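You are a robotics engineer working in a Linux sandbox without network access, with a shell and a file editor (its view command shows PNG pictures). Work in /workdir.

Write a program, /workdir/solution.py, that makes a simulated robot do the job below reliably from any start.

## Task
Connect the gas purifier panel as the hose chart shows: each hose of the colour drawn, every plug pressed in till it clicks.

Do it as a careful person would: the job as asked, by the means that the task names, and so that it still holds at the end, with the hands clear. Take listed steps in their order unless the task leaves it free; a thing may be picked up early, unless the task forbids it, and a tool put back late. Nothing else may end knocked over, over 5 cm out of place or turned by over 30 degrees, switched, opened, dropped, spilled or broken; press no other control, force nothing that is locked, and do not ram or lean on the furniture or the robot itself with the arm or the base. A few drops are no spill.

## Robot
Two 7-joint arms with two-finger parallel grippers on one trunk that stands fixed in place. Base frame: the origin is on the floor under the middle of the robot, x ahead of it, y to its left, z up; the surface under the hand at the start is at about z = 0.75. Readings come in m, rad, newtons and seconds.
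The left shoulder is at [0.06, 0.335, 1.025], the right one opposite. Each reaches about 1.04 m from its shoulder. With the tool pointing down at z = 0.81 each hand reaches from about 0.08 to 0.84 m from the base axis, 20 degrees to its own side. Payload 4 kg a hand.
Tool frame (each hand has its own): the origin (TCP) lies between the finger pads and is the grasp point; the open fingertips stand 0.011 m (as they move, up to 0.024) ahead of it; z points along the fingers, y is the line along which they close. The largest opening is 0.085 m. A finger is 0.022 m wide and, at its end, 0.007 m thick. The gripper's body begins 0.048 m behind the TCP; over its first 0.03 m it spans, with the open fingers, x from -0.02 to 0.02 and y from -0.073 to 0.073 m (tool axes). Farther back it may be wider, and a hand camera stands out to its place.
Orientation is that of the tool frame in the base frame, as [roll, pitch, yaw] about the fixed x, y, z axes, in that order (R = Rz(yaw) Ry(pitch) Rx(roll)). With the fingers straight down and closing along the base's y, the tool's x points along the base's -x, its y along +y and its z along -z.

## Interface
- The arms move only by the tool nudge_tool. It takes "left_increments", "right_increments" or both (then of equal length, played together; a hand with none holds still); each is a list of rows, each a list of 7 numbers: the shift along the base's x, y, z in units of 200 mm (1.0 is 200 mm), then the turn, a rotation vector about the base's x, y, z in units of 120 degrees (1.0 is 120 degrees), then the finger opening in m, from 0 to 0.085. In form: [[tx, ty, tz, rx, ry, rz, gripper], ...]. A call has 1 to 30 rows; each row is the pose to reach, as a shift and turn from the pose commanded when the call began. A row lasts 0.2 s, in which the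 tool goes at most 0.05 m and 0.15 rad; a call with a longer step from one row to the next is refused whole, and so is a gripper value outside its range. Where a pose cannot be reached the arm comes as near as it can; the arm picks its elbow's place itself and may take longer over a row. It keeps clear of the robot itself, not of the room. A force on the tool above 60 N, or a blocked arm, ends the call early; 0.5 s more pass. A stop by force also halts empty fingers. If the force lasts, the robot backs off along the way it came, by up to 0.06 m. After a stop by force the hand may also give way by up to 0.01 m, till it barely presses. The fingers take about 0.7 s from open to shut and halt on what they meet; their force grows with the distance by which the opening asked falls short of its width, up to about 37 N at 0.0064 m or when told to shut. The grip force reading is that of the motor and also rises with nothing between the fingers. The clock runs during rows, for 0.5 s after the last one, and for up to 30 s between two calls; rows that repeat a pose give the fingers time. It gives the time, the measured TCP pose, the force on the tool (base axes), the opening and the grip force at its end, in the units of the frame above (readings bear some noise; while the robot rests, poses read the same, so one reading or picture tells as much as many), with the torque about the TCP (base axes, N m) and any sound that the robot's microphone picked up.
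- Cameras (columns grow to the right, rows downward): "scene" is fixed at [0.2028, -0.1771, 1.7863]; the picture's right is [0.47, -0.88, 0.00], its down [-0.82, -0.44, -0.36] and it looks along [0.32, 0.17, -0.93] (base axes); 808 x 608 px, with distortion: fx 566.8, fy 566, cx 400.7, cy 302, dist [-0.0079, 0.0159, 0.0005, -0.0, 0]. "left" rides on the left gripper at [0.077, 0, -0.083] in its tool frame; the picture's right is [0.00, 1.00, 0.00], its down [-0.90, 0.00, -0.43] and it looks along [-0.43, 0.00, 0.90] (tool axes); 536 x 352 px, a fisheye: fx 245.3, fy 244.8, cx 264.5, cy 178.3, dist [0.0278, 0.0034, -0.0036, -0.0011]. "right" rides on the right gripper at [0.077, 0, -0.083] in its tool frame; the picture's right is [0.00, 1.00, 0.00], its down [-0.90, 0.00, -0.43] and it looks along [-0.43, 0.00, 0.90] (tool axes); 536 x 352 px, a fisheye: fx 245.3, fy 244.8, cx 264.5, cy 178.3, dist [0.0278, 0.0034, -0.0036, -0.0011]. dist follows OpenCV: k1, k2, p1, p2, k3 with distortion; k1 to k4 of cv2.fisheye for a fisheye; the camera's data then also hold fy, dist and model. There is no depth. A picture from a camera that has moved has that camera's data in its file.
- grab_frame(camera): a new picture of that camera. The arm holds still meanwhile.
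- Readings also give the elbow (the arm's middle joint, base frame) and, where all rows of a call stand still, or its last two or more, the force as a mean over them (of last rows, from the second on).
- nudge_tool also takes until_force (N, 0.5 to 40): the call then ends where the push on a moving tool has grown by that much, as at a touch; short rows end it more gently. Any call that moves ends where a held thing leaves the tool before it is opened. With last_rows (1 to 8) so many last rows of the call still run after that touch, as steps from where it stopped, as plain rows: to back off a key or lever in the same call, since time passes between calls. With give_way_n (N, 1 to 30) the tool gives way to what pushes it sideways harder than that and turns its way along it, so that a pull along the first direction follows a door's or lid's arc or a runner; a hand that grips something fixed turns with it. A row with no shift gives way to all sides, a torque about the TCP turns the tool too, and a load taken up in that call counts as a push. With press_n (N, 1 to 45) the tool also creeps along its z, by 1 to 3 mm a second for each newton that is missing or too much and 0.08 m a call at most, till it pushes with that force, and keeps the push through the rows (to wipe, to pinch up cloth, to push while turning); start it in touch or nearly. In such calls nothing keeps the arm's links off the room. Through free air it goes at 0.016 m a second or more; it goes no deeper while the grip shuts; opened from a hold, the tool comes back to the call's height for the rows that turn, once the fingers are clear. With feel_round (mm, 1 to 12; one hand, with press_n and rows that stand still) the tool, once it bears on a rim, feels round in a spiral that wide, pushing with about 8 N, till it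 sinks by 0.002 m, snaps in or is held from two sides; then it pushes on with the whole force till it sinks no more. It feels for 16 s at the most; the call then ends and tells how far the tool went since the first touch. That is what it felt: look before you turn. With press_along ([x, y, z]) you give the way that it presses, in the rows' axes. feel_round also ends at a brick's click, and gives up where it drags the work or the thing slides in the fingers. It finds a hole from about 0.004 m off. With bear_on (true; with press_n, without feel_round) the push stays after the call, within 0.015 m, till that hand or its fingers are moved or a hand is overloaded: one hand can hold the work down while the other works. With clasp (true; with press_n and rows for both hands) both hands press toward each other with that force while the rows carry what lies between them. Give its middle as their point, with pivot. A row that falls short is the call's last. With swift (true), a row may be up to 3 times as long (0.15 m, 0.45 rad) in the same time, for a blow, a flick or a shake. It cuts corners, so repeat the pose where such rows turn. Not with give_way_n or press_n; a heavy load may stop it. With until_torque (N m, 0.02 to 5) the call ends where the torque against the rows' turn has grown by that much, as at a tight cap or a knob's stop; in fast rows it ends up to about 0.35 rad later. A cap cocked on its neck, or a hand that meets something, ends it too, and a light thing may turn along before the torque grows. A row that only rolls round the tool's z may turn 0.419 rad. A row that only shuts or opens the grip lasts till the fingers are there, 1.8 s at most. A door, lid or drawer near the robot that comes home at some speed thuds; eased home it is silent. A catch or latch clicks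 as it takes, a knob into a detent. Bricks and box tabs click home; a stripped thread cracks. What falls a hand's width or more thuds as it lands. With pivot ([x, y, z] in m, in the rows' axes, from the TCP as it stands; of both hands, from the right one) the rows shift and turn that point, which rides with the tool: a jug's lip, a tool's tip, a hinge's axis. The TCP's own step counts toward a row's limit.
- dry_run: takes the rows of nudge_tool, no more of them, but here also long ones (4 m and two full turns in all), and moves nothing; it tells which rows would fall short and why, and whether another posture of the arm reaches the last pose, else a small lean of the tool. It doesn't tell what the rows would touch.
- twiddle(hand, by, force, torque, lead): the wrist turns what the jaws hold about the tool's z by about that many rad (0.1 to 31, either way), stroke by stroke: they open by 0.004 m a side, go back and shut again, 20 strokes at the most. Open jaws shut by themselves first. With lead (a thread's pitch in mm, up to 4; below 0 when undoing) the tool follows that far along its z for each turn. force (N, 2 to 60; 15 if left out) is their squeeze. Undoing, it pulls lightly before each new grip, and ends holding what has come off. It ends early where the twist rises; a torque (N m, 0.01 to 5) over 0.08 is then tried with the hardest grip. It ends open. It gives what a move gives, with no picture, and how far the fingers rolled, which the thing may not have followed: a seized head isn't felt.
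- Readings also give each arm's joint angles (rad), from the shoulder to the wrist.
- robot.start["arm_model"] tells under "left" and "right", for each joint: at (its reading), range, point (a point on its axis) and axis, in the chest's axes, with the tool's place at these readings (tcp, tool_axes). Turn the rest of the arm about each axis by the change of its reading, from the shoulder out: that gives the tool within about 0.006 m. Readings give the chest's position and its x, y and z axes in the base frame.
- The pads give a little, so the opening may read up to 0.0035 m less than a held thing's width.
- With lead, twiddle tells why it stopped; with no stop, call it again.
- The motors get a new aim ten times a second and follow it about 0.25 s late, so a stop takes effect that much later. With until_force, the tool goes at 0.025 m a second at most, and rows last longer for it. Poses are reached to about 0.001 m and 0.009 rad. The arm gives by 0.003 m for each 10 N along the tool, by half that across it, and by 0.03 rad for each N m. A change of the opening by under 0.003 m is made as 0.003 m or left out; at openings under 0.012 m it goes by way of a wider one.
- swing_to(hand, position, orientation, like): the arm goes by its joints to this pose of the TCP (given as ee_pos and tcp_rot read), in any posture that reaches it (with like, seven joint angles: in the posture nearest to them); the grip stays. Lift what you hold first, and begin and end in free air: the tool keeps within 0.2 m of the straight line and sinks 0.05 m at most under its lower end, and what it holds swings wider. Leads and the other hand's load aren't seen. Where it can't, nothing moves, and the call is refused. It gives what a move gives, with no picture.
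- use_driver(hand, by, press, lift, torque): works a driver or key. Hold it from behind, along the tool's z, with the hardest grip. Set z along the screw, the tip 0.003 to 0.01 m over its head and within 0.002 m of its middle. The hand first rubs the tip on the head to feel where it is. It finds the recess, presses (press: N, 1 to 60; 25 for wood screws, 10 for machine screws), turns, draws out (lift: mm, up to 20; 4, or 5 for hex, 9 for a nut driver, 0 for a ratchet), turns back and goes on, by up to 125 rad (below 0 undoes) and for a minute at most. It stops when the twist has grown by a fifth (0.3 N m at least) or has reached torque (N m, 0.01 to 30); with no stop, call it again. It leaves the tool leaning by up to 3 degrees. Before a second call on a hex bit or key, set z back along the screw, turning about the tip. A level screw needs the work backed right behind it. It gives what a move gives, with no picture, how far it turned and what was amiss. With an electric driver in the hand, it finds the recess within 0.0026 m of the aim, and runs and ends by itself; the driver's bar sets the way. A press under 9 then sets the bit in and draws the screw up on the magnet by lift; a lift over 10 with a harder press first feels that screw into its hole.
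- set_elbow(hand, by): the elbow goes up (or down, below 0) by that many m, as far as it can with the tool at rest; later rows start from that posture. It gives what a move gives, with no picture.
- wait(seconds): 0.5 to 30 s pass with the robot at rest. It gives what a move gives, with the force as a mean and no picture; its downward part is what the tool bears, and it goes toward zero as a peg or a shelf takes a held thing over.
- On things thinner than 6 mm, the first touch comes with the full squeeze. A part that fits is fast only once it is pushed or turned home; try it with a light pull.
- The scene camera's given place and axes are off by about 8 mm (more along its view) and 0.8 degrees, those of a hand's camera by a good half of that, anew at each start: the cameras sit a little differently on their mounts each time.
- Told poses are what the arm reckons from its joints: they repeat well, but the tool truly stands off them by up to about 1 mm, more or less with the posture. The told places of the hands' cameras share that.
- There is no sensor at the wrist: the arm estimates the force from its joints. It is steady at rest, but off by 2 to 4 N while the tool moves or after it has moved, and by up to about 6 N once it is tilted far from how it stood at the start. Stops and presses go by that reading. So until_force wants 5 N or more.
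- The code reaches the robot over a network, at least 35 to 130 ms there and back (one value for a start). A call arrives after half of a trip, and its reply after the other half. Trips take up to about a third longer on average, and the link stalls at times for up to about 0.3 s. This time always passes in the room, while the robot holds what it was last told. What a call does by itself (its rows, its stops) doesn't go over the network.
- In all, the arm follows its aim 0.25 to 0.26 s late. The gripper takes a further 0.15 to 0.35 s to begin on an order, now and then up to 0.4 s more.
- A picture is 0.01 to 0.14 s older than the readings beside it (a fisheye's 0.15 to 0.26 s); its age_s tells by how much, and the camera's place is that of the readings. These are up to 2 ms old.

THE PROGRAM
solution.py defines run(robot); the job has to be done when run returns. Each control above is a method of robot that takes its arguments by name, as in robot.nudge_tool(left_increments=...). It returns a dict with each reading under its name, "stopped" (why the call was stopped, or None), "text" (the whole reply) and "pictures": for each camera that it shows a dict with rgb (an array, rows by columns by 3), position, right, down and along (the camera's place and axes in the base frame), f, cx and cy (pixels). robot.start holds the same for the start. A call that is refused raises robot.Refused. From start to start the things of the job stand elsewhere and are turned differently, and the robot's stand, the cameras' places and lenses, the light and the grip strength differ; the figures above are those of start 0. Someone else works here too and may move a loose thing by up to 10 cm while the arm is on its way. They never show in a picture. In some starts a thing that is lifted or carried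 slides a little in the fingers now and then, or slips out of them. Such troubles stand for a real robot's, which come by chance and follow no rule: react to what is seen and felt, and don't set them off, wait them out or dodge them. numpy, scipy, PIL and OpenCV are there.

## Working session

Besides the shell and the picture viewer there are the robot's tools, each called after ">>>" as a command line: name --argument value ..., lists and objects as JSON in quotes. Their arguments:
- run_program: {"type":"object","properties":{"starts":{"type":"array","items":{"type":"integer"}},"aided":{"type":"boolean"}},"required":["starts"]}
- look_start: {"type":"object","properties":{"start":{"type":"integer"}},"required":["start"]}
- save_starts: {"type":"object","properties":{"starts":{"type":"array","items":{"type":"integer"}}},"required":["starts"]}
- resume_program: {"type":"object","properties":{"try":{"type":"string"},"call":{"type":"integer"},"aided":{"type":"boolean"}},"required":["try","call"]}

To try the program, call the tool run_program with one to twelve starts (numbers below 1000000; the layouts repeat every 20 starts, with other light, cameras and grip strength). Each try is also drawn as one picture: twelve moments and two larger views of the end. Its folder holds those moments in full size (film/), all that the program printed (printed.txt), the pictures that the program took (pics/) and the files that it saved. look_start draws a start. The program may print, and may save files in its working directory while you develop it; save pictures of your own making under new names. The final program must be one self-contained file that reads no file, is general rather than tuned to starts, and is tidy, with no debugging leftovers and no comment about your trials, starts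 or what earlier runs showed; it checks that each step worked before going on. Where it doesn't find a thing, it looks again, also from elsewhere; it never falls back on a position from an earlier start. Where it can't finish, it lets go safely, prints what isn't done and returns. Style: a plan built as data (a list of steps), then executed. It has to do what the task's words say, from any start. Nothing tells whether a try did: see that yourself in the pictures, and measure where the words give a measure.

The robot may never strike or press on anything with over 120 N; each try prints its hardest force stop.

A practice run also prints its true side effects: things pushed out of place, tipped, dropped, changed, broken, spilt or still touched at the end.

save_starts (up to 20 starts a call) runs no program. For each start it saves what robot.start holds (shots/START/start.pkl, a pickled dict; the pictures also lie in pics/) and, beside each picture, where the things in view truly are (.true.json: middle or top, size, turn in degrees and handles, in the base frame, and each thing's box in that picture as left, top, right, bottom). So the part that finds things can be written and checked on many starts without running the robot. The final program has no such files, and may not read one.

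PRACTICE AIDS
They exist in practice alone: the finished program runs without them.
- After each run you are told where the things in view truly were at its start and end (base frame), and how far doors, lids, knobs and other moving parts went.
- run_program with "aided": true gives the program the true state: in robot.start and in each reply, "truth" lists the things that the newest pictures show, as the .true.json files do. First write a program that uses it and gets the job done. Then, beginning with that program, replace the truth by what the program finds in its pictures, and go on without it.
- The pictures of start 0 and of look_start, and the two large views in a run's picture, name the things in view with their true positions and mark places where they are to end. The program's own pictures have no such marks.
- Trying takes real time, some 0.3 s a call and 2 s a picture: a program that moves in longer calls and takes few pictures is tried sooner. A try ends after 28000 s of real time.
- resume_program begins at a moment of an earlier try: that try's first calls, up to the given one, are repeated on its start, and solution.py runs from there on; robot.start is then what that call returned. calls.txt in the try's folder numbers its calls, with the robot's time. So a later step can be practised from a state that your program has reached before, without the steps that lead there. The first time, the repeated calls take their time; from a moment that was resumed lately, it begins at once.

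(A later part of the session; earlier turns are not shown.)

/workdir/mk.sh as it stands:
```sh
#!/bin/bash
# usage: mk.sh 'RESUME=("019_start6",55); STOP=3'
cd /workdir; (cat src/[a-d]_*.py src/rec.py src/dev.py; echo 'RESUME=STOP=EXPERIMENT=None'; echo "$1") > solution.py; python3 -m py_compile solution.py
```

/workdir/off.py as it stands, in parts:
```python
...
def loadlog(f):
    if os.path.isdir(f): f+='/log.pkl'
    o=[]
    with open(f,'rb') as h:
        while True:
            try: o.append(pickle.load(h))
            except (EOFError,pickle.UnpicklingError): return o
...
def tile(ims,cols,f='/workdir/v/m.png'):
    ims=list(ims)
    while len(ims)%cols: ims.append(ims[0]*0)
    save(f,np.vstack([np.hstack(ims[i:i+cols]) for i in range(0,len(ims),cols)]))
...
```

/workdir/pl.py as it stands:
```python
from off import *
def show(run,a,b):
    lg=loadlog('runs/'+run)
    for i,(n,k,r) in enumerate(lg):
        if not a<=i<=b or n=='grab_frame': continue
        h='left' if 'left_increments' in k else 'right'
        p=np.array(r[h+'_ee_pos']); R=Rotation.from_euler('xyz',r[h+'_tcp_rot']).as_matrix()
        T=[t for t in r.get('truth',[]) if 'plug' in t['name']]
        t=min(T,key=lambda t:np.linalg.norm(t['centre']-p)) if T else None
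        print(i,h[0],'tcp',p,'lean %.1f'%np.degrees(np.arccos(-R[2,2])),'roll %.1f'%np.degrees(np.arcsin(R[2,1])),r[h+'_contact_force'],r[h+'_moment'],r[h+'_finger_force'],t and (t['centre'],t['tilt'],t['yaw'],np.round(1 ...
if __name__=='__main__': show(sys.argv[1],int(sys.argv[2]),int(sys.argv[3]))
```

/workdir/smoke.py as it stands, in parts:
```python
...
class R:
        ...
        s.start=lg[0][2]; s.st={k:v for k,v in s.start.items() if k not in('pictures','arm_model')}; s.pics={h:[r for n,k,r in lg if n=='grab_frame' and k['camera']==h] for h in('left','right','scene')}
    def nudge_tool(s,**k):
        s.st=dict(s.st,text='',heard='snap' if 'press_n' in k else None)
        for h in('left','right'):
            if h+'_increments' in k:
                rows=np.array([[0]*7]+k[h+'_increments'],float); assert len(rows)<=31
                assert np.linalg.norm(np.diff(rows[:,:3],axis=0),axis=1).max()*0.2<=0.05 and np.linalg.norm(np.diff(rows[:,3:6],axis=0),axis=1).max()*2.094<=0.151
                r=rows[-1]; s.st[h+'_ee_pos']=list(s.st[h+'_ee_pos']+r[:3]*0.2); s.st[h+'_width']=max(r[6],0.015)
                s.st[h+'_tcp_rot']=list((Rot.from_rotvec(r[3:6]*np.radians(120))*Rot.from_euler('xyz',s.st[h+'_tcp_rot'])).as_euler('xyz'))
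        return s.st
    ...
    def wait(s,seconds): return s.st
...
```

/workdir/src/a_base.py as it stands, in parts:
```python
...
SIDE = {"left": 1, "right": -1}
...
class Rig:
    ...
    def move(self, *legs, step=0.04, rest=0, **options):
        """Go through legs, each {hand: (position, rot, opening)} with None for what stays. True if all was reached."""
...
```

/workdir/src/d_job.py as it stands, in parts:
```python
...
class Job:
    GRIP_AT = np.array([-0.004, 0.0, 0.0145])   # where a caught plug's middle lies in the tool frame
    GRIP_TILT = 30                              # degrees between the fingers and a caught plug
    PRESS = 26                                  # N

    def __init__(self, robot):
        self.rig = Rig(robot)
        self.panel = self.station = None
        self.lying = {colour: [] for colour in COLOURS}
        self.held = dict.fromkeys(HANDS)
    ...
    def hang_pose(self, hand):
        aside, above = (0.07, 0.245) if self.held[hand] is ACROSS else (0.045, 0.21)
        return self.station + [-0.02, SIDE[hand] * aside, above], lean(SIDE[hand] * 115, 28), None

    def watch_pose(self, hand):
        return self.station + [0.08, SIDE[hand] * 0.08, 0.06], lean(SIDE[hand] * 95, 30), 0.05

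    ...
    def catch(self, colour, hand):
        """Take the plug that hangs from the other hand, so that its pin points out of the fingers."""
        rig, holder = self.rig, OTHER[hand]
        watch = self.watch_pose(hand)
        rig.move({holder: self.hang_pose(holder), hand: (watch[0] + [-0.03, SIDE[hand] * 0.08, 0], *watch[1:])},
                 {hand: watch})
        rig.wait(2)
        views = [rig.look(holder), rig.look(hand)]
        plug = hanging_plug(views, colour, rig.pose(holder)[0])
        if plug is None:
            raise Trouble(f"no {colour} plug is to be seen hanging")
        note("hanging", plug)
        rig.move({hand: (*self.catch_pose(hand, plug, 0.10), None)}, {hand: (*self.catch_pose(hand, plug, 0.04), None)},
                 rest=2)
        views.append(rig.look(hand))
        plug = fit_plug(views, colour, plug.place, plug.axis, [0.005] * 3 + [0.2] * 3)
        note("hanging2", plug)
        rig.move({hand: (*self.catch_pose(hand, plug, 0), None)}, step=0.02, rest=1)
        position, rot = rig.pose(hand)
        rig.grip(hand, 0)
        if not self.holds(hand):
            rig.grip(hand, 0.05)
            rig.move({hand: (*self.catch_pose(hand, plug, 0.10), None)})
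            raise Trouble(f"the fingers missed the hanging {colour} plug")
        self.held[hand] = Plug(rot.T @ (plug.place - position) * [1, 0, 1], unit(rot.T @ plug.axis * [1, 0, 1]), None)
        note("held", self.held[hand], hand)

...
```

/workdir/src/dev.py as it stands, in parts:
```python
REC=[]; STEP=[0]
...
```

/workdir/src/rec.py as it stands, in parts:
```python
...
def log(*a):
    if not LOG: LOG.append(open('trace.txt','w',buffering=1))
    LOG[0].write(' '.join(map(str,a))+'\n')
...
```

```bash
cd /workdir && sed -i 's/GRIP_AT = np.array(\[-0.004, 0.0, 0.0145\])/GRIP_AT = np.array([0.002, 0.0, 0.0198]) /' src/d_job.py && cat > e1.py <<'EOF'
def EXP(job):
    rig=job.rig; hand='left'; holder='right'
    watch = job.watch_pose(hand)
    rig.move({holder: job.hang_pose(holder), hand: (watch[0] + [-0.03, SIDE[hand] * 0.08, 0], *watch[1:])},{hand: watch})
    for i in range(26):
        rig.wait(0.5)
        t=min([t for t in REC[0].truth if 'plug' in t['name']],key=lambda t:np.linalg.norm(t['centre']-job.station))
        log('SW',rig.reading['t'],t['centre'],t['tilt'])
EOF
./mk.sh "$(cat e1.py)
RESUME=('019_start0',20); EXPERIMENT=EXP"
```

```text
(no output)
```

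>>> resume_program --try "019_start0" --call 20 --aided true

```text
start 0: the program ran to its end; ended at 76 s after 27 calls; force stops 0; side effects: hose brown2 b is still touched; picture: runs/020_start0/film.png
truly, at the start (base frame, m): brown gas hose middle [0.609, 0.26, 0.753]; brown hose plug middle [0.526, 0.28, 0.757], turned -90.0 degrees; brown hose plug middle [0.526, 0.24, 0.757], turned -90.0 degrees; brown gas hose middle [0.501, -0.184, 0.753]; brown hose plug middle [0.416, -0.17, 0.757], turned -86.0 degrees; brown hose plug middle [0.419, -0.21, 0.757], turned -87.0 degrees; brown gas hose middle [0.839, -0.278, 0.753]; brown hose plug middle [0.754, -0.275, 0.757], turned -78.0 degrees; brown hose plug middle [0.762, -0.314, 0.757], turned -79.0 degrees; red gas hose middle [0.7, 0.315, 0.753]; red hose plug middle [0.623, 0.347, 0.757], turned -102.0 degrees; red hose plug middle [0.614, 0.308, 0.757], turned -103.0 degrees; red gas hose middle [0.844, -0.198, 0.753]; red hose plug middle [0.762, -0.167, 0.757], turned -89.0 degrees; red hose plug middle [0.763, -0.207, 0.757], turned -89.0 degrees; blue gas hose middle [0.818, 0.298, 0.753]
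truly, at the end (base frame, m): brown gas hose middle [0.609, 0.26, 0.753]; brown hose plug middle [0.526, 0.28, 0.757], turned -90.0 degrees; brown hose plug middle [0.526, 0.24, 0.757], turned -90.0 degrees; brown gas hose middle [0.501, -0.184, 0.753]; brown hose plug middle [0.416, -0.17, 0.757], turned -86.0 degrees; brown hose plug middle [0.419, -0.21, 0.757], turned -87.0 degrees; brown gas hose middle [0.422, 0.009, 1.042]; brown hose plug middle [0.407, 0.022, 0.899], turned 176.0 degrees; brown hose plug middle [0.385, -0.048, 1.128], turned -26.0 degrees; red gas hose middle [0.7, 0.315, 0.753]; red hose plug middle [0.623, 0.347, 0.757], turned -102.0 degrees; red hose plug middle [0.614, 0.308, 0.757], turned -103.0 degrees; red gas hose middle [0.844, -0.198, 0.753]; red hose plug middle [0.762, -0.167, 0.757], turned -89.0 degrees; red hose plug middle [0.763, -0.207, 0.757], turned -89.0 degrees; blue gas hose middle [0.818, 0.298, 0.753]
```

```bash
cd /workdir && grep SW $(ls -td runs/* | head -1)/trace.txt; tail -1 $(ls -td runs/* | head -1)/trace.txt; tail -2 $(ls -td runs/* | head -1)/trace.txt | head -1
```

```text
SW 49.9 [0.386, 0.063, 0.911] 14
SW 50.9 [0.398, 0.04, 0.903] 8
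SW 51.9 [0.403, 0.03, 0.9] 7
SW 53.0 [0.406, 0.025, 0.899] 6
SW 54.0 [0.407, 0.022, 0.899] 6
SW 55.0 [0.407, 0.022, 0.899] 6
SW 56.1 [0.407, 0.022, 0.899] 6
SW 57.1 [0.407, 0.022, 0.899] 6
SW 58.2 [0.407, 0.022, 0.899] 6
SW 59.2 [0.407, 0.022, 0.899] 6
SW 60.3 [0.407, 0.022, 0.899] 6
SW 61.3 [0.407, 0.022, 0.899] 6
SW 62.3 [0.407, 0.022, 0.899] 6
SW 63.4 [0.407, 0.022, 0.899] 6
SW 64.4 [0.407, 0.022, 0.899] 6
SW 65.5 [0.407, 0.022, 0.899] 6
SW 66.5 [0.407, 0.022, 0.899] 6
SW 67.5 [0.407, 0.022, 0.899] 6
SW 68.6 [0.407, 0.022, 0.899] 6
SW 69.6 [0.407, 0.022, 0.899] 6
SW 70.7 [0.407, 0.022, 0.899] 6
SW 71.7 [0.407, 0.022, 0.899] 6
SW 72.8 [0.407, 0.022, 0.899] 6
SW 73.8 [0.407, 0.022, 0.899] 6
SW 74.8 [0.407, 0.022, 0.899] 6
SW 75.9 [0.407, 0.022, 0.899] 6
SW 75.9 [0.407, 0.022, 0.899] 6
      [27 wait t=75.9 real=69(+2.0)  ]
```

```bash
cd /workdir && sed -i 's/rig.wait(2)/rig.wait(6)/' src/d_job.py && ./mk.sh ''
```

```text
(no output)
```

>>> run_program --starts '[0,3,6,2]' --aided true

```text
start 0: the program crashed; ended at 302 s after 167 calls; force stops 0; side effects: hose blue5 b is still touched; picture: runs/021_start0/film.png
truly, at the start (base frame, m): brown gas hose middle [0.609, 0.26, 0.753]; brown hose plug middle [0.526, 0.28, 0.757], turned -90.0 degrees; brown hose plug middle [0.526, 0.24, 0.757], turned -90.0 degrees; brown gas hose middle [0.501, -0.184, 0.753]; brown hose plug middle [0.416, -0.17, 0.757], turned -86.0 degrees; brown hose plug middle [0.419, -0.21, 0.757], turned -87.0 degrees; brown gas hose middle [0.839, -0.278, 0.753]; brown hose plug middle [0.754, -0.275, 0.757], turned -78.0 degrees; brown hose plug middle [0.762, -0.314, 0.757], turned -79.0 degrees; red gas hose middle [0.7, 0.315, 0.753]; red hose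 plug middle [0.623, 0.347, 0.757], turned -102.0 degrees; red hose plug middle [0.614, 0.308, 0.757], turned -103.0 degrees; red gas hose middle [0.844, -0.198, 0.753]; red hose plug middle [0.762, -0.167, 0.757], turned -89.0 degrees; red hose plug middle [0.763, -0.207, 0.757], turned -89.0 degrees; blue gas hose middle [0.818, 0.298, 0.753]
truly, at the end (base frame, m): brown gas hose middle [0.672, 0.014, 0.841]; brown hose plug middle [0.674, 0.103, 0.801], turned 171.0 degrees; brown hose plug middle [0.612, -0.049, 0.801], turned -22.0 degrees; brown gas hose middle [0.683, 0.129, 0.834]; brown hose plug middle [0.667, 0.176, 0.801], turned -160.0 degrees; brown hose plug middle [0.622, 0.107, 0.801], turned 8.0 degrees; brown gas hose middle [0.696, -0.085, 0.831]; brown hose plug middle [0.664, -0.053, 0.801], turned -136.0 degrees; brown hose plug middle [0.648, -0.123, 0.801], turned 37.0 degrees; red gas hose middle [0.701, 0.317, 0.753]; red hose plug middle [0.623, 0.347, 0.758], turned -102.0 degrees; red hose plug middle [0.615, 0.308, 0.758], turned -100.0 degrees; red gas hose middle [0.844, -0.198, 0.753]; red hose plug middle [0.762, -0.167, 0.757], turned -89.0 degrees; red hose plug middle [0.763, -0.207, 0.757], turned -89.0 degrees; blue gas hose middle [0.408, 0.021, 1.043]
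the fingers missed the hanging blue plug
the fingers missed the hanging blue plug
the fingers missed the hanging blue plug
Traceback (most recent call last):
  File "solution.py", line 843, in run
    step(job,*arguments)
    ~~~~^^^^^^^^^^^^^^^^
  File "solution.py", line 734, in connect
    self.catch(colour, OTHER[holding[0]])
    ~~~~~~~~~~^^^^^^^^^^^^^^^^^^^^^^^^^^^
  File "solution.py", line 655, in catch
    raise Trouble(f"the fingers missed the hanging {colour} plug")
<run_path>.Trouble: the fingers missed the hanging blue plug

start 3: the program crashed; ended at 556 s after 278 calls; force stops 0; side effects: hose red4 a is still touched; hose red4 b is still touched; gas panel is still touched; hose red4 is still touched; picture: runs/021_start3/film.png
truly, at the start (base frame, m): brown gas hose middle [0.526, 0.02, 0.753]; brown hose plug middle [0.466, 0.081, 0.758], turned -122.0 degrees; brown hose plug middle [0.445, 0.047, 0.757], turned -122.0 degrees; brown gas hose middle [0.543, -0.323, 0.753]; brown hose plug middle [0.464, -0.356, 0.757], turned -54.0 degrees; brown hose plug middle [0.488, -0.389, 0.757], turned -54.0 degrees; brown gas hose middle [0.791, -0.39, 0.753]; brown hose plug middle [0.707, -0.376, 0.758], turned -86.0 degrees; brown hose plug middle [0.709, -0.416, 0.757], turned -87.0 degrees; red gas hose middle [0.627, 0.192, 0.753]; red hose plug middle [0.558, 0.244, 0.757], turned -113.0 degrees; red hose plug middle [0.543, 0.207, 0.757], turned -114.0 degrees; red gas hose middle [0.815, -0.301, 0.753]; red hose plug middle [0.73, -0.291, 0.757], turned -81.0 degrees; red hose plug middle [0.736, -0.331, 0.757], turned -82.0 degrees; blue gas hose middle [0.789, 0.175, 0.753]
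truly, at the end (base frame, m): brown gas hose middle [0.635, 0.048, 0.851]; brown hose plug middle [0.649, 0.004, 0.802], turned -3.0 degrees; brown hose plug middle [0.69, 0.076, 0.801], turned -177.0 degrees; brown gas hose middle [0.704, -0.079, 0.834]; brown hose plug middle [0.701, 0.003, 0.801], turned -142.0 degrees; brown hose plug middle [0.647, -0.152, 0.801], turned 29.0 degrees; brown gas hose middle [0.734, -0.185, 0.834]; brown hose plug middle [0.699, -0.152, 0.801], turned -134.0 degrees; brown hose plug middle [0.686, -0.224, 0.801], turned 26.0 degrees; red gas hose middle [0.627, 0.192, 0.753]; red hose plug middle [0.558, 0.244, 0.757], turned -113.0 degrees; red hose plug middle [0.543, 0.207, 0.757], turned -114.0 degrees; red gas hose middle [0.543, -0.21, 0.869]; red hose plug middle [0.553, -0.149, 0.816], turned -112.0 degrees; red hose plug middle [0.547, -0.3, 0.86], turned 90.0 degrees; blue gas hose middle [0.614, 0.046, 0.856]
the fingers missed the hanging brown plug
the plug did not click into CARBON OUT
the plug did not click into CARBON OUT
the plug did not click into CARBON OUT
Traceback (most recent call last):
  File "solution.py", line 843, in run
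    step(job,*arguments)
    ~~~~^^^^^^^^^^^^^^^^
  File "solution.py", line 738, in connect
    self.plug_in(colour, first, ends[first])
    ~~~~~~~~~~~~^^^^^^^^^^^^^^^^^^^^^^^^^^^^
  File "solution.py", line 693, in plug_in
    raise Trouble(f"the plug did not click into {socket}")
<run_path>.Trouble: the plug did not click into CARBON OUT

start 6: the program crashed; ended at 172 s after 89 calls; force stops 0; side effects: hose brown0 b is still touched; picture: runs/021_start6/film.png
truly, at the start (base frame, m): brown gas hose middle [0.471, 0.266, 0.753]; brown hose plug middle [0.39, 0.238, 0.757], turned -59.0 degrees; brown hose plug middle [0.412, 0.204, 0.757], turned -58.0 degrees; brown gas hose middle [0.487, -0.267, 0.753]; brown hose plug middle [0.402, -0.263, 0.757], turned -79.0 degrees; brown hose plug middle [0.409, -0.303, 0.757], turned -79.0 degrees; brown gas hose middle [0.769, -0.331, 0.753]; brown hose plug middle [0.684, -0.322, 0.757], turned -82.0 degrees; brown hose plug middle [0.689, -0.362, 0.757], turned -83.0 degrees; red gas hose middle [0.477, 0.311, 0.755]; red hose plug middle [0.39, 0.323, 0.757], turned -85.0 degrees; red hose plug middle [0.4, 0.278, 0.758], turned -81.0 degrees; red gas hose middle [0.772, -0.254, 0.753]; red hose plug middle [0.688, -0.237, 0.757], turned -88.0 degrees; red hose plug middle [0.69, -0.277, 0.757], turned -88.0 degrees; blue gas hose middle [0.733, 0.247, 0.753]
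truly, at the end (base frame, m): brown gas hose middle [0.377, -0.005, 1.043]; brown hose plug middle [0.398, 0.008, 0.9], turned 51.0 degrees; brown hose plug middle [0.353, 0.053, 1.129], turned -155.0 degrees; brown gas hose middle [0.487, -0.267, 0.753]; brown hose plug middle [0.402, -0.263, 0.757], turned -79.0 degrees; brown hose plug middle [0.409, -0.303, 0.757], turned -79.0 degrees; brown gas hose middle [0.661, -0.136, 0.833]; brown hose plug middle [0.629, -0.103, 0.801], turned -136.0 degrees; brown hose plug middle [0.615, -0.174, 0.801], turned 34.0 degrees; red gas hose middle [0.477, 0.31, 0.753]; red hose plug middle [0.39, 0.322, 0.758], turned -85.0 degrees; red hose plug middle [0.4, 0.277, 0.758], turned -83.0 degrees; red gas hose middle [0.772, -0.254, 0.753]; red hose plug middle [0.688, -0.237, 0.757], turned -88.0 degrees; red hose plug middle [0.69, -0.277, 0.757], turned -88.0 degrees; blue gas hose middle [0.733, 0.247, 0.753]
the fingers missed the hanging brown plug
the fingers missed the hanging brown plug
the fingers missed the hanging brown plug
Traceback (most recent call last):
  File "solution.py", line 843, in run
    step(job,*arguments)
    ~~~~^^^^^^^^^^^^^^^^
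  File "solution.py", line 734, in connect
    self.catch(colour, OTHER[holding[0]])
    ~~~~~~~~~~^^^^^^^^^^^^^^^^^^^^^^^^^^^
  File "solution.py", line 655, in catch
    raise Trouble(f"the fingers missed the hanging {colour} plug")
<run_path>.Trouble: the fingers missed the hanging brown plug

start 2: the program crashed; ended at 173 s after 89 calls; force stops 0; side effects: hose brown1 a is still touched; picture: runs/021_start2/film.png
truly, at the start (base frame, m): brown gas hose middle [0.423, 0.17, 0.753]; brown hose plug middle [0.347, 0.208, 0.758], turned -102.0 degrees; brown hose plug middle [0.338, 0.169, 0.758], turned -104.0 degrees; brown gas hose middle [0.443, -0.239, 0.753]; brown hose plug middle [0.363, -0.208, 0.757], turned -98.0 degrees; brown hose plug middle [0.358, -0.248, 0.757], turned -98.0 degrees; brown gas hose middle [0.807, -0.288, 0.753]; brown hose plug middle [0.729, -0.254, 0.757], turned -100.0 degrees; brown hose plug middle [0.722, -0.293, 0.757], turned -101.0 degrees; red gas hose middle [0.471, 0.329, 0.753]; red hose plug middle [0.391, 0.3, 0.757], turned -56.0 degrees; red hose plug middle [0.413, 0.266, 0.757], turned -56.0 degrees; red gas hose middle [0.75, -0.225, 0.753]; red hose plug middle [0.67, -0.204, 0.757], turned -98.0 degrees; red hose plug middle [0.664, -0.244, 0.757], turned -99.0 degrees; blue gas hose middle [0.827, 0.273, 0.787]
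truly, at the end (base frame, m): brown gas hose middle [0.423, 0.17, 0.753]; brown hose plug middle [0.347, 0.208, 0.758], turned -102.0 degrees; brown hose plug middle [0.338, 0.169, 0.758], turned -104.0 degrees; brown gas hose middle [0.377, 0.003, 1.043]; brown hose plug middle [0.353, -0.055, 1.129], turned -26.0 degrees; brown hose plug middle [0.398, -0.01, 0.9], turned 130.0 degrees; brown gas hose middle [0.624, -0.089, 0.831]; brown hose plug middle [0.59, -0.057, 0.801], turned -139.0 degrees; brown hose plug middle [0.581, -0.129, 0.801], turned 46.0 degrees; red gas hose middle [0.471, 0.329, 0.753]; red hose plug middle [0.391, 0.3, 0.757], turned -56.0 degrees; red hose plug middle [0.413, 0.266, 0.757], turned -56.0 degrees; red gas hose middle [0.75, -0.225, 0.753]; red hose plug middle [0.67, -0.204, 0.758], turned -98.0 degrees; red hose plug middle [0.664, -0.244, 0.758], turned -98.0 degrees; blue gas hose middle [0.827, 0.273, 0.787]
the fingers missed the hanging brown plug
the fingers missed the hanging brown plug
the fingers missed the hanging brown plug
Traceback (most recent call last):
  File "solution.py", line 843, in run
    step(job,*arguments)
    ~~~~^^^^^^^^^^^^^^^^
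  File "solution.py", line 734, in connect
    self.catch(colour, OTHER[holding[0]])
    ~~~~~~~~~~^^^^^^^^^^^^^^^^^^^^^^^^^^^
  File "solution.py", line 655, in catch
    raise Trouble(f"the fingers missed the hanging {colour} plug")
<run_path>.Trouble: the fingers missed the hanging brown plug
```

```bash
cd /workdir; for d in $(ls -d runs/021*); do echo == $d; grep -E '## (held|hover|pressed)|!!|====' $d/trace.txt | sed -E 's/tilt [0-9.]+ None inhand \[[^]]*\] [0-9.]+//' | cut -c1-150; done
```

```text
== runs/021_start0
==== step 0 survey []
==== step 1 connect ['brown', 'OXYGEN OUT', 'CARRIER']
  ## held [0.406, 0.015, 0.9]  ERR [0.3, -0.7, 0.0] ang 5.5 truetilt 5
  ## held [0.415, 0.016, 0.893]  ERR [-0.1, -0.3, 0.5] ang 2.3 truetilt 14
  ## hover [0.664, -0.053, 0.829]  ERR [1.3, -0.2, 1.0] ang 1.0 truetilt 1
  ## pressed 0.011842765131425792 snap
  ## hover [0.647, -0.124, 0.829]  ERR [-0.8, -0.9, 0.1] ang 0.8 truetilt 1
  ## pressed 0.012490706609410207 snap
==== step 2 connect ['brown', 'OXYGEN IN', 'MOISTURE OUT']
  ## held [0.413, 0.015, 0.902]  ERR [0.1, 0.3, -0.6] ang 4.6 truetilt 6
  ## held [0.411, 0.02, 0.895]  ERR [0.3, -0.4, 1.0] ang 2.7 truetilt 14
  ## hover [0.674, 0.102, 0.828]  ERR [0.1, -0.3, 0.6] ang 0.1 truetilt 0
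  ## pressed 0.011618248358082894 snap
  ## hover [0.613, -0.049, 0.828]  ERR [0.8, 0.6, -0.0] ang 1.0 truetilt 1
  ## pressed 0.012521111056249423 snap
==== step 3 connect ['brown', 'HELIUM', 'MOISTURE IN']
  ## held [0.408, 0.021, 0.904]  ERR [0.4, -0.1, 1.1] ang 5.5 truetilt 4
  ## held [0.411, 0.007, 0.894]  ERR [0.0, -0.2, 0.3] ang 2.2 truetilt 17
  ## hover [0.624, 0.106, 0.829]  ERR [-0.5, -0.4, -0.4] ang 1.9 truetilt 2
  ## pressed 0.012623704282052728 snap
  ## hover [0.668, 0.174, 0.829]  ERR [0.0, -0.1, 1.3] ang 2.0 truetilt 2
  ## pressed 0.01106846362465097 snap
==== step 4 connect ['blue', 'AIR', 'DUST IN']
  !! the fingers missed the hanging blue plug
  !! the fingers missed the hanging blue plug
  !! the fingers missed the hanging blue plug
== runs/021_start2
==== step 0 survey []
==== step 1 connect ['brown', 'OXYGEN OUT', 'CARRIER']
  ## held [0.369, 0.014, 0.9]  ERR [-0.5, -0.8, -1.1] ang 5.1 truetilt 5
  ## held [0.384, 0.012, 0.895]  ERR [0.2, 0.2, -0.2] ang 2.4 truetilt 15
  ## hover [0.59, -0.057, 0.828]  ERR [-0.6, -1.4, -1.5] ang 0.9 truetilt 1
  ## pressed 0.012865388963459012 snap
  ## hover [0.581, -0.13, 0.829]  ERR [-0.5, -0.3, -0.2] ang 1.0 truetilt 1
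  ## pressed 0.012006804150770711 snap
==== step 2 connect ['brown', 'OXYGEN IN', 'MOISTURE OUT']
  !! the fingers missed the hanging brown plug
  !! the fingers missed the hanging brown plug
  !! the fingers missed the hanging brown plug
== runs/021_start3
==== step 0 survey []
==== step 1 connect ['brown', 'OXYGEN OUT', 'CARRIER']
  ## held [0.436, -0.037, 0.902]  ERR [0.6, -0.7, 0.8] ang 4.5 truetilt 6
  ## held [0.445, -0.037, 0.894]  ERR [0.5, -0.7, 0.4] ang 2.0 truetilt 16
  ## hover [0.699, -0.152, 0.829]  ERR [0.4, -0.5, 1.3] ang 1.0 truetilt 1
  ## pressed 0.011223000159240715 snap
  ## hover [0.686, -0.224, 0.83]  ERR [0.5, -0.2, -0.3] ang 1.8 truetilt 2
  ## pressed 0.011988511108648292 snap
==== step 2 connect ['brown', 'OXYGEN IN', 'MOISTURE OUT']
  ## held [0.441, -0.038, 0.902]  ERR [0.5, -3.0, -0.3] ang 3.9 truetilt 6
  ## held [0.439, -0.045, 0.895]  ERR [0.3, 0.1, 0.5] ang 2.1 truetilt 15
  ## hover [0.702, 0.003, 0.829]  ERR [2.1, -0.7, -0.2] ang 2.8 truetilt 3
  ## pressed 0.012602722088224882 snap
  ## hover [0.647, -0.152, 0.828]  ERR [-0.0, -0.3, -0.6] ang 1.9 truetilt 2
  ## pressed 0.012287985493120268 snap
==== step 3 connect ['brown', 'HELIUM', 'MOISTURE IN']
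  !! the fingers missed the hanging brown plug
  ## held [0.449, -0.034, 0.892]  ERR [-0.9, -2.5, 2.4] ang 4.4 truetilt 7
  ## held [0.422, -0.035, 0.91]  ERR [-0.3, -0.2, 1.2] ang 12.7 truetilt 19
  ## hover [0.65, 0.004, 0.828]  ERR [-2.1, -0.7, 2.4] ang 3.0 truetilt 3
  ## pressed 0.004829160049398595 None
  ## hover [0.691, 0.076, 0.828]  ERR [-0.1, -0.4, 1.4] ang 0.8 truetilt 1
  ## pressed 0.01124215611749324 snap
==== step 4 connect ['blue', 'AIR', 'DUST IN']
  ## held [0.437, -0.044, 0.907]  
  ## held [0.439, -0.028, 0.899]  
  ## hover [0.598, 0.005, 0.828]  
  ## pressed 0.0072949982489982634 None
  ## hover [0.558, 0.078, 0.829]  
  ## pressed 0.010744278353705394 snap
==== step 5 connect ['blue', 'DUST OUT', 'FLAME']
  ## held [0.436, -0.028, 0.905]  
  ## held [0.446, -0.036, 0.894]  
  ## hover [0.595, -0.151, 0.829]  
  ## pressed 0.010435211111710196 snap
  ## hover [0.554, -0.224, 0.829]  
  ## pressed 0.011092242596966062 snap
==== step 6 connect ['red', 'CARBON OUT', 'FUEL']
  ## held [0.432, -0.035, 0.905]  ERR [-2.0, 2.6, 6.1] ang 14.4 truetilt 7
  ## held [0.452, -0.026, 0.892]  ERR [0.4, -0.8, 0.6] ang 4.7 truetilt 15
  ## hover [0.543, -0.15, 0.828]  ERR [-5.6, 2.1, 5.2] ang 16.9 truetilt 17
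  ## pressed 0.01685897606282849 None
  !! the plug did not click into CARBON OUT
  ## hover [0.544, -0.151, 0.83]  ERR [-10.4, 3.3, -3.3] ang 84.0 truetilt 84
  ## pressed 0.016558976062828523 None
  !! the plug did not click into CARBON OUT
  ## hover [0.544, -0.148, 0.829]  ERR [-10.3, 3.6, -4.1] ang 89.0 truetilt 89
  ## pressed 0.016658976062828512 None
  !! the plug did not click into CARBON OUT
== runs/021_start6
==== step 0 survey []
==== step 1 connect ['brown', 'OXYGEN OUT', 'CARRIER']
  ## held [0.38, -0.01, 0.903]  ERR [-0.4, 1.1, 0.1] ang 4.2 truetilt 6
  ## held [0.382, -0.012, 0.895]  ERR [0.6, 0.2, 1.6] ang 2.7 truetilt 14
  ## hover [0.63, -0.101, 0.829]  ERR [-0.1, 0.7, 0.9] ang 1.9 truetilt 2
  ## pressed 0.012023575880968362 snap
  ## hover [0.615, -0.173, 0.829]  ERR [0.4, 0.1, 1.4] ang 0.7 truetilt 1
  ## pressed 0.011192410185656088 snap
==== step 2 connect ['brown', 'OXYGEN IN', 'MOISTURE OUT']
  !! the fingers missed the hanging brown plug
  !! the fingers missed the hanging brown plug
  !! the fingers missed the hanging brown plug
```

```bash
cd /workdir && for s in 2 6 0; do echo == $s; tail -14 runs/021_start$s/trace.txt | sed -E 's/real=[0-9]+\(\+[0-9.]+\) //; s/nudge_tool //' | cut -c1-250; done; echo; grep -B14 'missed' runs/021_start3/trace.txt | sed -E 's/real=[0-9]+\(\+[0-9.]+\) //; s/nudge_tool //' | cut -c1-250; grep -A22 'step 6 conn' runs/021_start3/trace.txt | sed -E 's/real=[0-9]+\(\+[0-9.]+\) //; s/nudge_tool //' | cut -c1-250
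```

```text
== 2
== checkpoint 79 step 2 {'left': None, 'right': 'across the fingers'} 2 [[-0.7, 0.5, -1.3, 2.4, -2.1, -0.2, -0.3], [-0.8, 0.5, -2.0, 1.7, -2.6, -1.2, -0.1]]
      [80 t=157.2 l:[0.45, 0.088, 0.959] w=0.0504 F=[-0.7, -1.6, -1.7] r:[0.35, -0.061, 1.145] w=0.0147 F=[-1.0, -0.8, -0.9]  ]
      [81 wait t=163.8  ]
      [82 grab_frame t= right ]
      [83 grab_frame t= left ]
  ## hanging [0.392, -0.0, 0.902] tilt 3.1 [1.0, 0.76]  ERR [-0.5, -1.5, 0.7] ang 7.4 truetilt 7
      [84 t=166.6 l:[0.372, 0.044, 0.916] w=0.0504 F=[0.5, -1.7, -1.7]  ]
      [85 grab_frame t= left ]
  ## hanging2 [0.392, -0.001, 0.902] tilt 3.0 [0.9, 0.74, 1.0]  ERR [-1.0, -2.6, 0.7] ang 7.1 truetilt 7
      [86 t=168.2 l:[0.388, 0.007, 0.919] w=0.0504 F=[-2.6, -3.1, -1.7]  ]
      [87 t=169.7 l:[0.388, 0.007, 0.918] w=0.0 F=[-1.0, -3.8, -2.5]  ]
      [88 t=171.3 l:[0.388, 0.007, 0.918] w=0.0499 F=[-1.2, -3.8, -2.4]  ]
      [89 t=172.5 l:[0.346, 0.097, 0.913] w=0.0499 F=[-1.6, -0.5, -3.0]  ]
  !! the fingers missed the hanging brown plug
== 6
== checkpoint 79 step 2 {'left': 'across the fingers', 'right': None} 2 [[-0.9, 0.5, -2.0, 1.7, -2.7, -1.1, -0.0], [-0.7, 0.5, -1.3, 2.4, -2.4, -0.2, -0.1]]
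      [80 t=156.9 l:[0.35, 0.06, 1.144] w=0.015 F=[-0.7, -2.4, -0.8] r:[0.451, -0.09, 0.959] w=0.0496 F=[1.4, -1.6, -0.5]  ]
      [81 wait t=163.6  ]
      [82 grab_frame t= left ]
      [83 grab_frame t= right ]
  ## hanging [0.394, 0.0, 0.903] tilt 4.8 [0.98, 0.69]  ERR [0.1, 1.1, 1.3] ang 5.6 truetilt 6
      [84 t=166.3 r:[0.373, -0.044, 0.918] w=0.0496 F=[1.5, -0.5, -0.8]  ]
      [85 grab_frame t= right ]
  ## hanging2 [0.394, -0.0, 0.903] tilt 4.4 [1.0, 0.64, 0.88]  ERR [0.0, 1.1, 1.1] ang 5.1 truetilt 6
      [86 t=167.7 r:[0.39, -0.009, 0.92] w=0.0496 F=[1.8, -1.5, -1.1]  ]
      [87 t=169.3 r:[0.39, -0.01, 0.92] w=0.0 F=[1.7, -1.4, -1.5]  ]
      [88 t=170.8 r:[0.39, -0.01, 0.92] w=0.0496 F=[1.7, -1.5, -1.5]  ]
      [89 t=172.0 r:[0.348, -0.099, 0.913] w=0.0496 F=[2.3, -0.2, -0.2]  ]
  !! the fingers missed the hanging brown plug
== 0
== checkpoint 157 step 4 {'left': 'across the fingers', 'right': None} 6 [[-0.9, 0.5, -1.9, 1.7, -2.7, -1.1, 0.1], [-0.5, 0.5, -1.2, 2.3, -2.5, -0.2, -0.1]]
      [158 t=286.2 l:[0.382, 0.085, 1.145] w=0.0147 F=[0.0, -1.6, 0.7] r:[0.482, -0.065, 0.961] w=0.0506 F=[0.6, 0.7, 0.5]  ]
      [159 wait t=292.8  ]
      [160 grab_frame t= left ]
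      [161 grab_frame t= right ]
  ## hanging [0.426, 0.024, 0.904] tilt 6.6 [1.0, 0.62]  
      [162 t=295.9 r:[0.406, -0.021, 0.916] w=0.0506 F=[1.7, 0.5, 0.4]  ]
      [163 grab_frame t= right ]
  ## hanging2 [0.426, 0.025, 0.903] tilt 3.3 [1.0, 0.4, 0.95]  
      [164 t=297.4 r:[0.422, 0.016, 0.919] w=0.0506 F=[1.0, 0.9, 1.0]  ]
      [165 t=298.7 r:[0.422, 0.016, 0.92] w=0.0 F=[1.2, 0.7, 1.0]  ]
      [166 t=300.2 r:[0.422, 0.016, 0.919] w=0.0496 F=[1.2, 0.8, 1.0]  ]
      [167 t=301.5 r:[0.38, -0.074, 0.914] w=0.0496 F=[2.6, 1.2, 1.1]  ]
  !! the fingers missed the hanging blue plug

      [98 t=190.7 l:[0.463, 0.047, 1.14] w=0.0147 F=[1.0, -2.3, -1.7]  ]
== checkpoint 98 step 3 {'left': 'across the fingers', 'right': None} 4 [[-0.4, 0.4, -1.3, 1.5, -2.8, -1.1, -0.0], [-1.3, 0.4, -1.6, 2.0, -2.7, -0.9, 0.0]]
      [99 t=193.3 l:[0.413, 0.033, 1.144] w=0.0147 F=[1.0, -0.8, 0.0] r:[0.513, -0.116, 0.96] w=0.0504 F=[0.2, -0.5, -0.9]  ]
      [100 wait t=199.9  ]
      [101 grab_frame t= left ]
      [102 grab_frame t= right ]
  ## hanging [0.451, -0.041, 0.893] tilt 2.2 [1.0, 0.86]  ERR [-0.4, 0.4, 0.7] ang 4.1 truetilt 6
      [103 t=202.6 r:[0.43, -0.084, 0.91] w=0.0504 F=[-0.6, -0.8, -0.9]  ]
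      [104 grab_frame t= right ]
  ## hanging2 [0.45, -0.038, 0.892] tilt 2.9 [0.76, 0.86, 0.9]  ERR [0.6, 0.0, -0.5] ang 4.4 truetilt 6
      [105 t=204.1 r:[0.447, -0.046, 0.91] w=0.0504 F=[-0.4, 0.1, 0.5]  ]
      [106 t=205.5 r:[0.447, -0.046, 0.91] w=0.0 F=[-0.3, 0.3, 0.4]  ]
      [107 t=207.1 r:[0.447, -0.046, 0.91] w=0.0499 F=[-0.4, 0.1, 0.4]  ]
      [108 t=208.4 r:[0.405, -0.137, 0.906] w=0.0499 F=[0.3, 0.2, -1.5]  ]
  !! the fingers missed the hanging brown plug
==== step 6 connect ['red', 'CARBON OUT', 'FUEL']
== checkpoint 223 step 6 {'left': None, 'right': None} 10 [[0.4, 0.5, -0.7, 1.7, -2.3, -0.7, -1.1], [-1.4, 0.6, -1.6, 2.1, -2.6, -0.6, 0.3]]
      [224 t=425.8 l:[0.44, 0.147, 1.019] w=0.0504 F=[0.5, -1.6, 0.3] r:[0.738, -0.33, 0.864] w=0.0504 F=[-0.5, -0.7, 0.0]  ]
      [225 grab_frame t= right ]
  ## lying [0.738, -0.33, 0.757] tilt 90.0 [1.0]  ERR [3.7, 1.4, 0.4] ang 0.9 truetilt 90
      [226 t=427.5 r:[0.738, -0.33, 0.825] w=0.0304 F=[-1.3, -0.3, -1.1]  ]
      [227 t=428.9 r:[0.738, -0.33, 0.775] w=0.0304 F=[0.3, -1.8, -0.7]  ]
      [228 t=430.3 r:[0.738, -0.33, 0.775] w=0.0147 F=[0.0, -1.9, -1.0]  ]
      [229 t=434.6 r:[0.463, -0.33, 1.14] w=0.0147 F=[1.4, -0.2, -1.1]  ]
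== checkpoint 229 step 6 {'left': None, 'right': 'across the fingers'} 10 [[-0.6, 0.2, -1.1, 1.9, -2.9, -0.8, -0.2], [-1.4, 0.6, -1.8, 1.6, -2.7, -1.3, 0.5]]
      [230 t=437.3 l:[0.512, 0.043, 0.959] w=0.0504 F=[0.4, -0.3, -0.5] r:[0.413, -0.107, 1.145] w=0.0147 F=[0.6, 0.4, -1.4]  ]
      [231 wait t=443.9  ]
      [232 grab_frame t= right ]
      [233 grab_frame t= left ]
  ## hanging [0.43, -0.038, 0.904] tilt 9.7 [1.0, 0.9]  ERR [-0.7, -0.5, 0.5] ang 3.8 truetilt 9
      [234 t=446.6 l:[0.412, 0.002, 0.929] w=0.0504 F=[0.2, -0.8, 0.7]  ]
      [235 grab_frame t= left ]
  ## hanging2 [0.432, -0.035, 0.905] tilt 21.3 [0.79, 0.79, 0.38]  ERR [-4.2, 1.5, 2.2] ang 13.4 truetilt 8
      [236 t=448.3 l:[0.428, -0.035, 0.925] w=0.0504 F=[0.3, -2.1, -0.7]  ]
      [237 t=449.7 l:[0.428, -0.035, 0.924] w=0.0156 F=[0.3, -2.1, -0.8]  ]
  ## held [0.432, -0.035, 0.905] tilt 21.4 None inhand [2.5, -0.0, 19.8] 29.9 ERR [-2.0, 2.6, 6.1] ang 14.4 truetilt 7
== checkpoint 237 step 6 {'left': 'along', 'right': 'across the fingers'} 10 [[0.3, 0.6, -0.8, 1.7, -2.3, -0.9, -0.3], [-0.9, 0.5, -1.9, 1.7, -2.7, -1.2, 0.2]]
      [238 t=451.4 l:[0.412, 0.009, 1.109] w=0.0156 F=[0.0, -2.1, -0.7] r:[0.434, -0.126, 0.961] w=0.0147 F=[1.1, 1.7, -0.3]  ]
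```

```bash
cd /workdir && python3 pl.py 021_start2 84 89; python3 pl.py 021_start6 84 89; python3 pl.py 021_start6 24 29; python3 pl.py 021_start3 103 108; cat > pv.py <<'EOF'
from off import *
def pic(run,i):
    lg=LG.setdefault(run,None) or loadlog('runs/'+run); LG[run]=lg
    n,k,r=lg[i]; return r['pictures'][k['camera']]['rgb']
LG={}
if __name__=='__main__':
    ims=[]
    for a in sys.argv[2:]:
        run,idx=a.split(':')
        ims+=[np.clip(pic(run,int(i))*1.25,0,255) for i in idx.split(',')]
    tile(ims,int(sys.argv[1]))
EOF
python3 pv.py 3 021_start2:82,83,85 021_start6:82,83,85 021_start3:232,233,235
```

```text
84 l tcp [0.3715 0.0435 0.9165] lean 33.0 roll 1.0 [0.5, -1.7, -1.7] [0.07, 0.21, 0.03] 0.1 ([0.393, 0.001, 0.899], 7, 133.0, [-30.4, 1.4, 40.6])  {}
86 l tcp [0.3875 0.0068 0.9187] lean 33.2 roll 0.4 [-2.6, -3.1, -1.7] [0.33, -0.12, 0.18] 0.1 ([0.402, -0.014, 0.901], 4, 143.0, [-11.2, 4.1, 28.5])  {}
87 l tcp [0.3878 0.0066 0.9185] lean 33.3 roll 0.4 [-1.0, -3.8, -2.5] [0.42, 0.01, 0.14] 27.6 ([0.405, -0.021, 0.902], 7, 138.0, [-17.9, 3.7, 31.6])  {}
88 l tcp [0.3878 0.0066 0.9184] lean 33.3 roll 0.4 [-1.2, -3.8, -2.4] [0.42, -0.01, 0.14] 0.1 ([0.404, -0.022, 0.902], 8, 138.0, [-18.4, 2.3, 31.7])  {}
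89 l tcp [0.3458 0.0969 0.9134] lean 33.4 roll 0.5 [-1.6, -0.5, -3.0] [-0.05, -0.24, 0.11] 0.1 ([0.398, -0.01, 0.9], 10, 130.0, [-91.9, 1.6, 76.7])  {}
84 r tcp [ 0.3727 -0.044   0.9182] lean 33.4 roll -3.2 [1.5, -0.5, -0.8] [0.13, 0.16, -0.31] 0.1 ([0.394, -0.001, 0.9], 6, 49.0, [-30.1, -0.0, 41.6])  {}
86 r tcp [ 0.3904 -0.0093  0.9196] lean 34.1 roll 1.3 [1.8, -1.5, -1.1] [0.34, -0.01, -0.01] 0.0 ([0.402, 0.012, 0.9], 3, 46.0, [-9.1, -1.9, 29.8])  {}
87 r tcp [ 0.3903 -0.0095  0.9196] lean 34.1 roll 1.3 [1.7, -1.4, -1.5] [0.36, -0.02, -0.01] 34.8 ([0.404, 0.019, 0.902], 6, 49.0, [-16.3, -0.6, 32.3])  {}
88 r tcp [ 0.3903 -0.0095  0.9196] lean 34.1 roll 1.3 [1.7, -1.5, -1.5] [0.37, -0.03, -0.02] 0.2 ([0.404, 0.02, 0.902], 7, 49.0, [-17.1, -0.2, 32.8])  {}
89 r tcp [ 0.3483 -0.0993  0.9134] lean 34.2 roll 1.2 [2.3, -0.2, -0.2] [0.13, 0.3, 0.04] 0.0 ([0.398, 0.008, 0.9], 9, 51.0, [-90.2, 0.7, 77.6])  {}
25 l tcp [0.3603 0.04   0.9105] lean 46.8 roll -18.1 [-1.1, -3.0, -1.7] [0.0, -0.14, 0.02] 0.1 ([0.378, -0.011, 0.901], 6, 177.0, [-31.2, -2.2, 45.0])  {}
27 l tcp [ 0.3776 -0.      0.921 ] lean 34.2 roll -6.7 [-1.6, -1.6, -1.4] [-0.03, -0.16, 0.05] 0.0 ([0.378, -0.011, 0.901], 6, 177.0, [2.8, -1.9, 22.6])  {}
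28 l tcp [ 0.3774 -0.0001  0.9207] lean 34.0 roll -6.3 [-1.6, -1.0, 0.0] [0.06, -0.05, 0.14] 42.9 ([0.38, -0.011, 0.901], 6, 178.0, [1.8, -0.0, 22.6])  {}
29 l tcp [0.3492 0.0348 1.1101] lean 28.1 roll -0.1 [-0.4, -2.0, -1.4] [0.22, -0.11, -0.09] 42.7 ([0.353, 0.027, 1.089], 4, 178.0, [2.3, 0.2, 22.7])  {}
103 r tcp [ 0.4303 -0.0841  0.9104] lean 30.7 roll -2.1 [-0.6, -0.8, -0.9] [0.34, -0.15, 0.12] 0.1 ([0.449, -0.038, 0.891], 6, 55.0, [-32.9, 3.2, 41.9])  {}
105 r tcp [ 0.4473 -0.0461  0.9099] lean 32.1 roll 1.8 [-0.4, 0.1, 0.5] [0.07, 0.02, -0.14] 0.0 ([0.457, -0.028, 0.886], 5, 52.0, [-4.7, -2.0, 31.1])  {}
106 r tcp [ 0.4472 -0.0463  0.9097] lean 32.1 roll 1.7 [-0.3, 0.3, 0.4] [0.07, 0.03, -0.13] 34.6 ([0.465, -0.02, 0.889], 8, 53.0, [-15.6, -5.7, 34.1])  {}
107 r tcp [ 0.4471 -0.0463  0.9097] lean 32.1 roll 1.8 [-0.4, 0.1, 0.4] [0.09, 0.02, -0.14] 0.0 ([0.46, -0.02, 0.888], 7, 55.0, [-13.3, -1.4, 33.9])  {}
108 r tcp [ 0.4047 -0.1367  0.9058] lean 32.2 roll 1.6 [0.3, 0.2, -1.5] [0.21, 0.04, 0.03] 0.1 ([0.454, -0.027, 0.89], 8, 56.0, [-93.3, 1.1, 77.5])  {}
```

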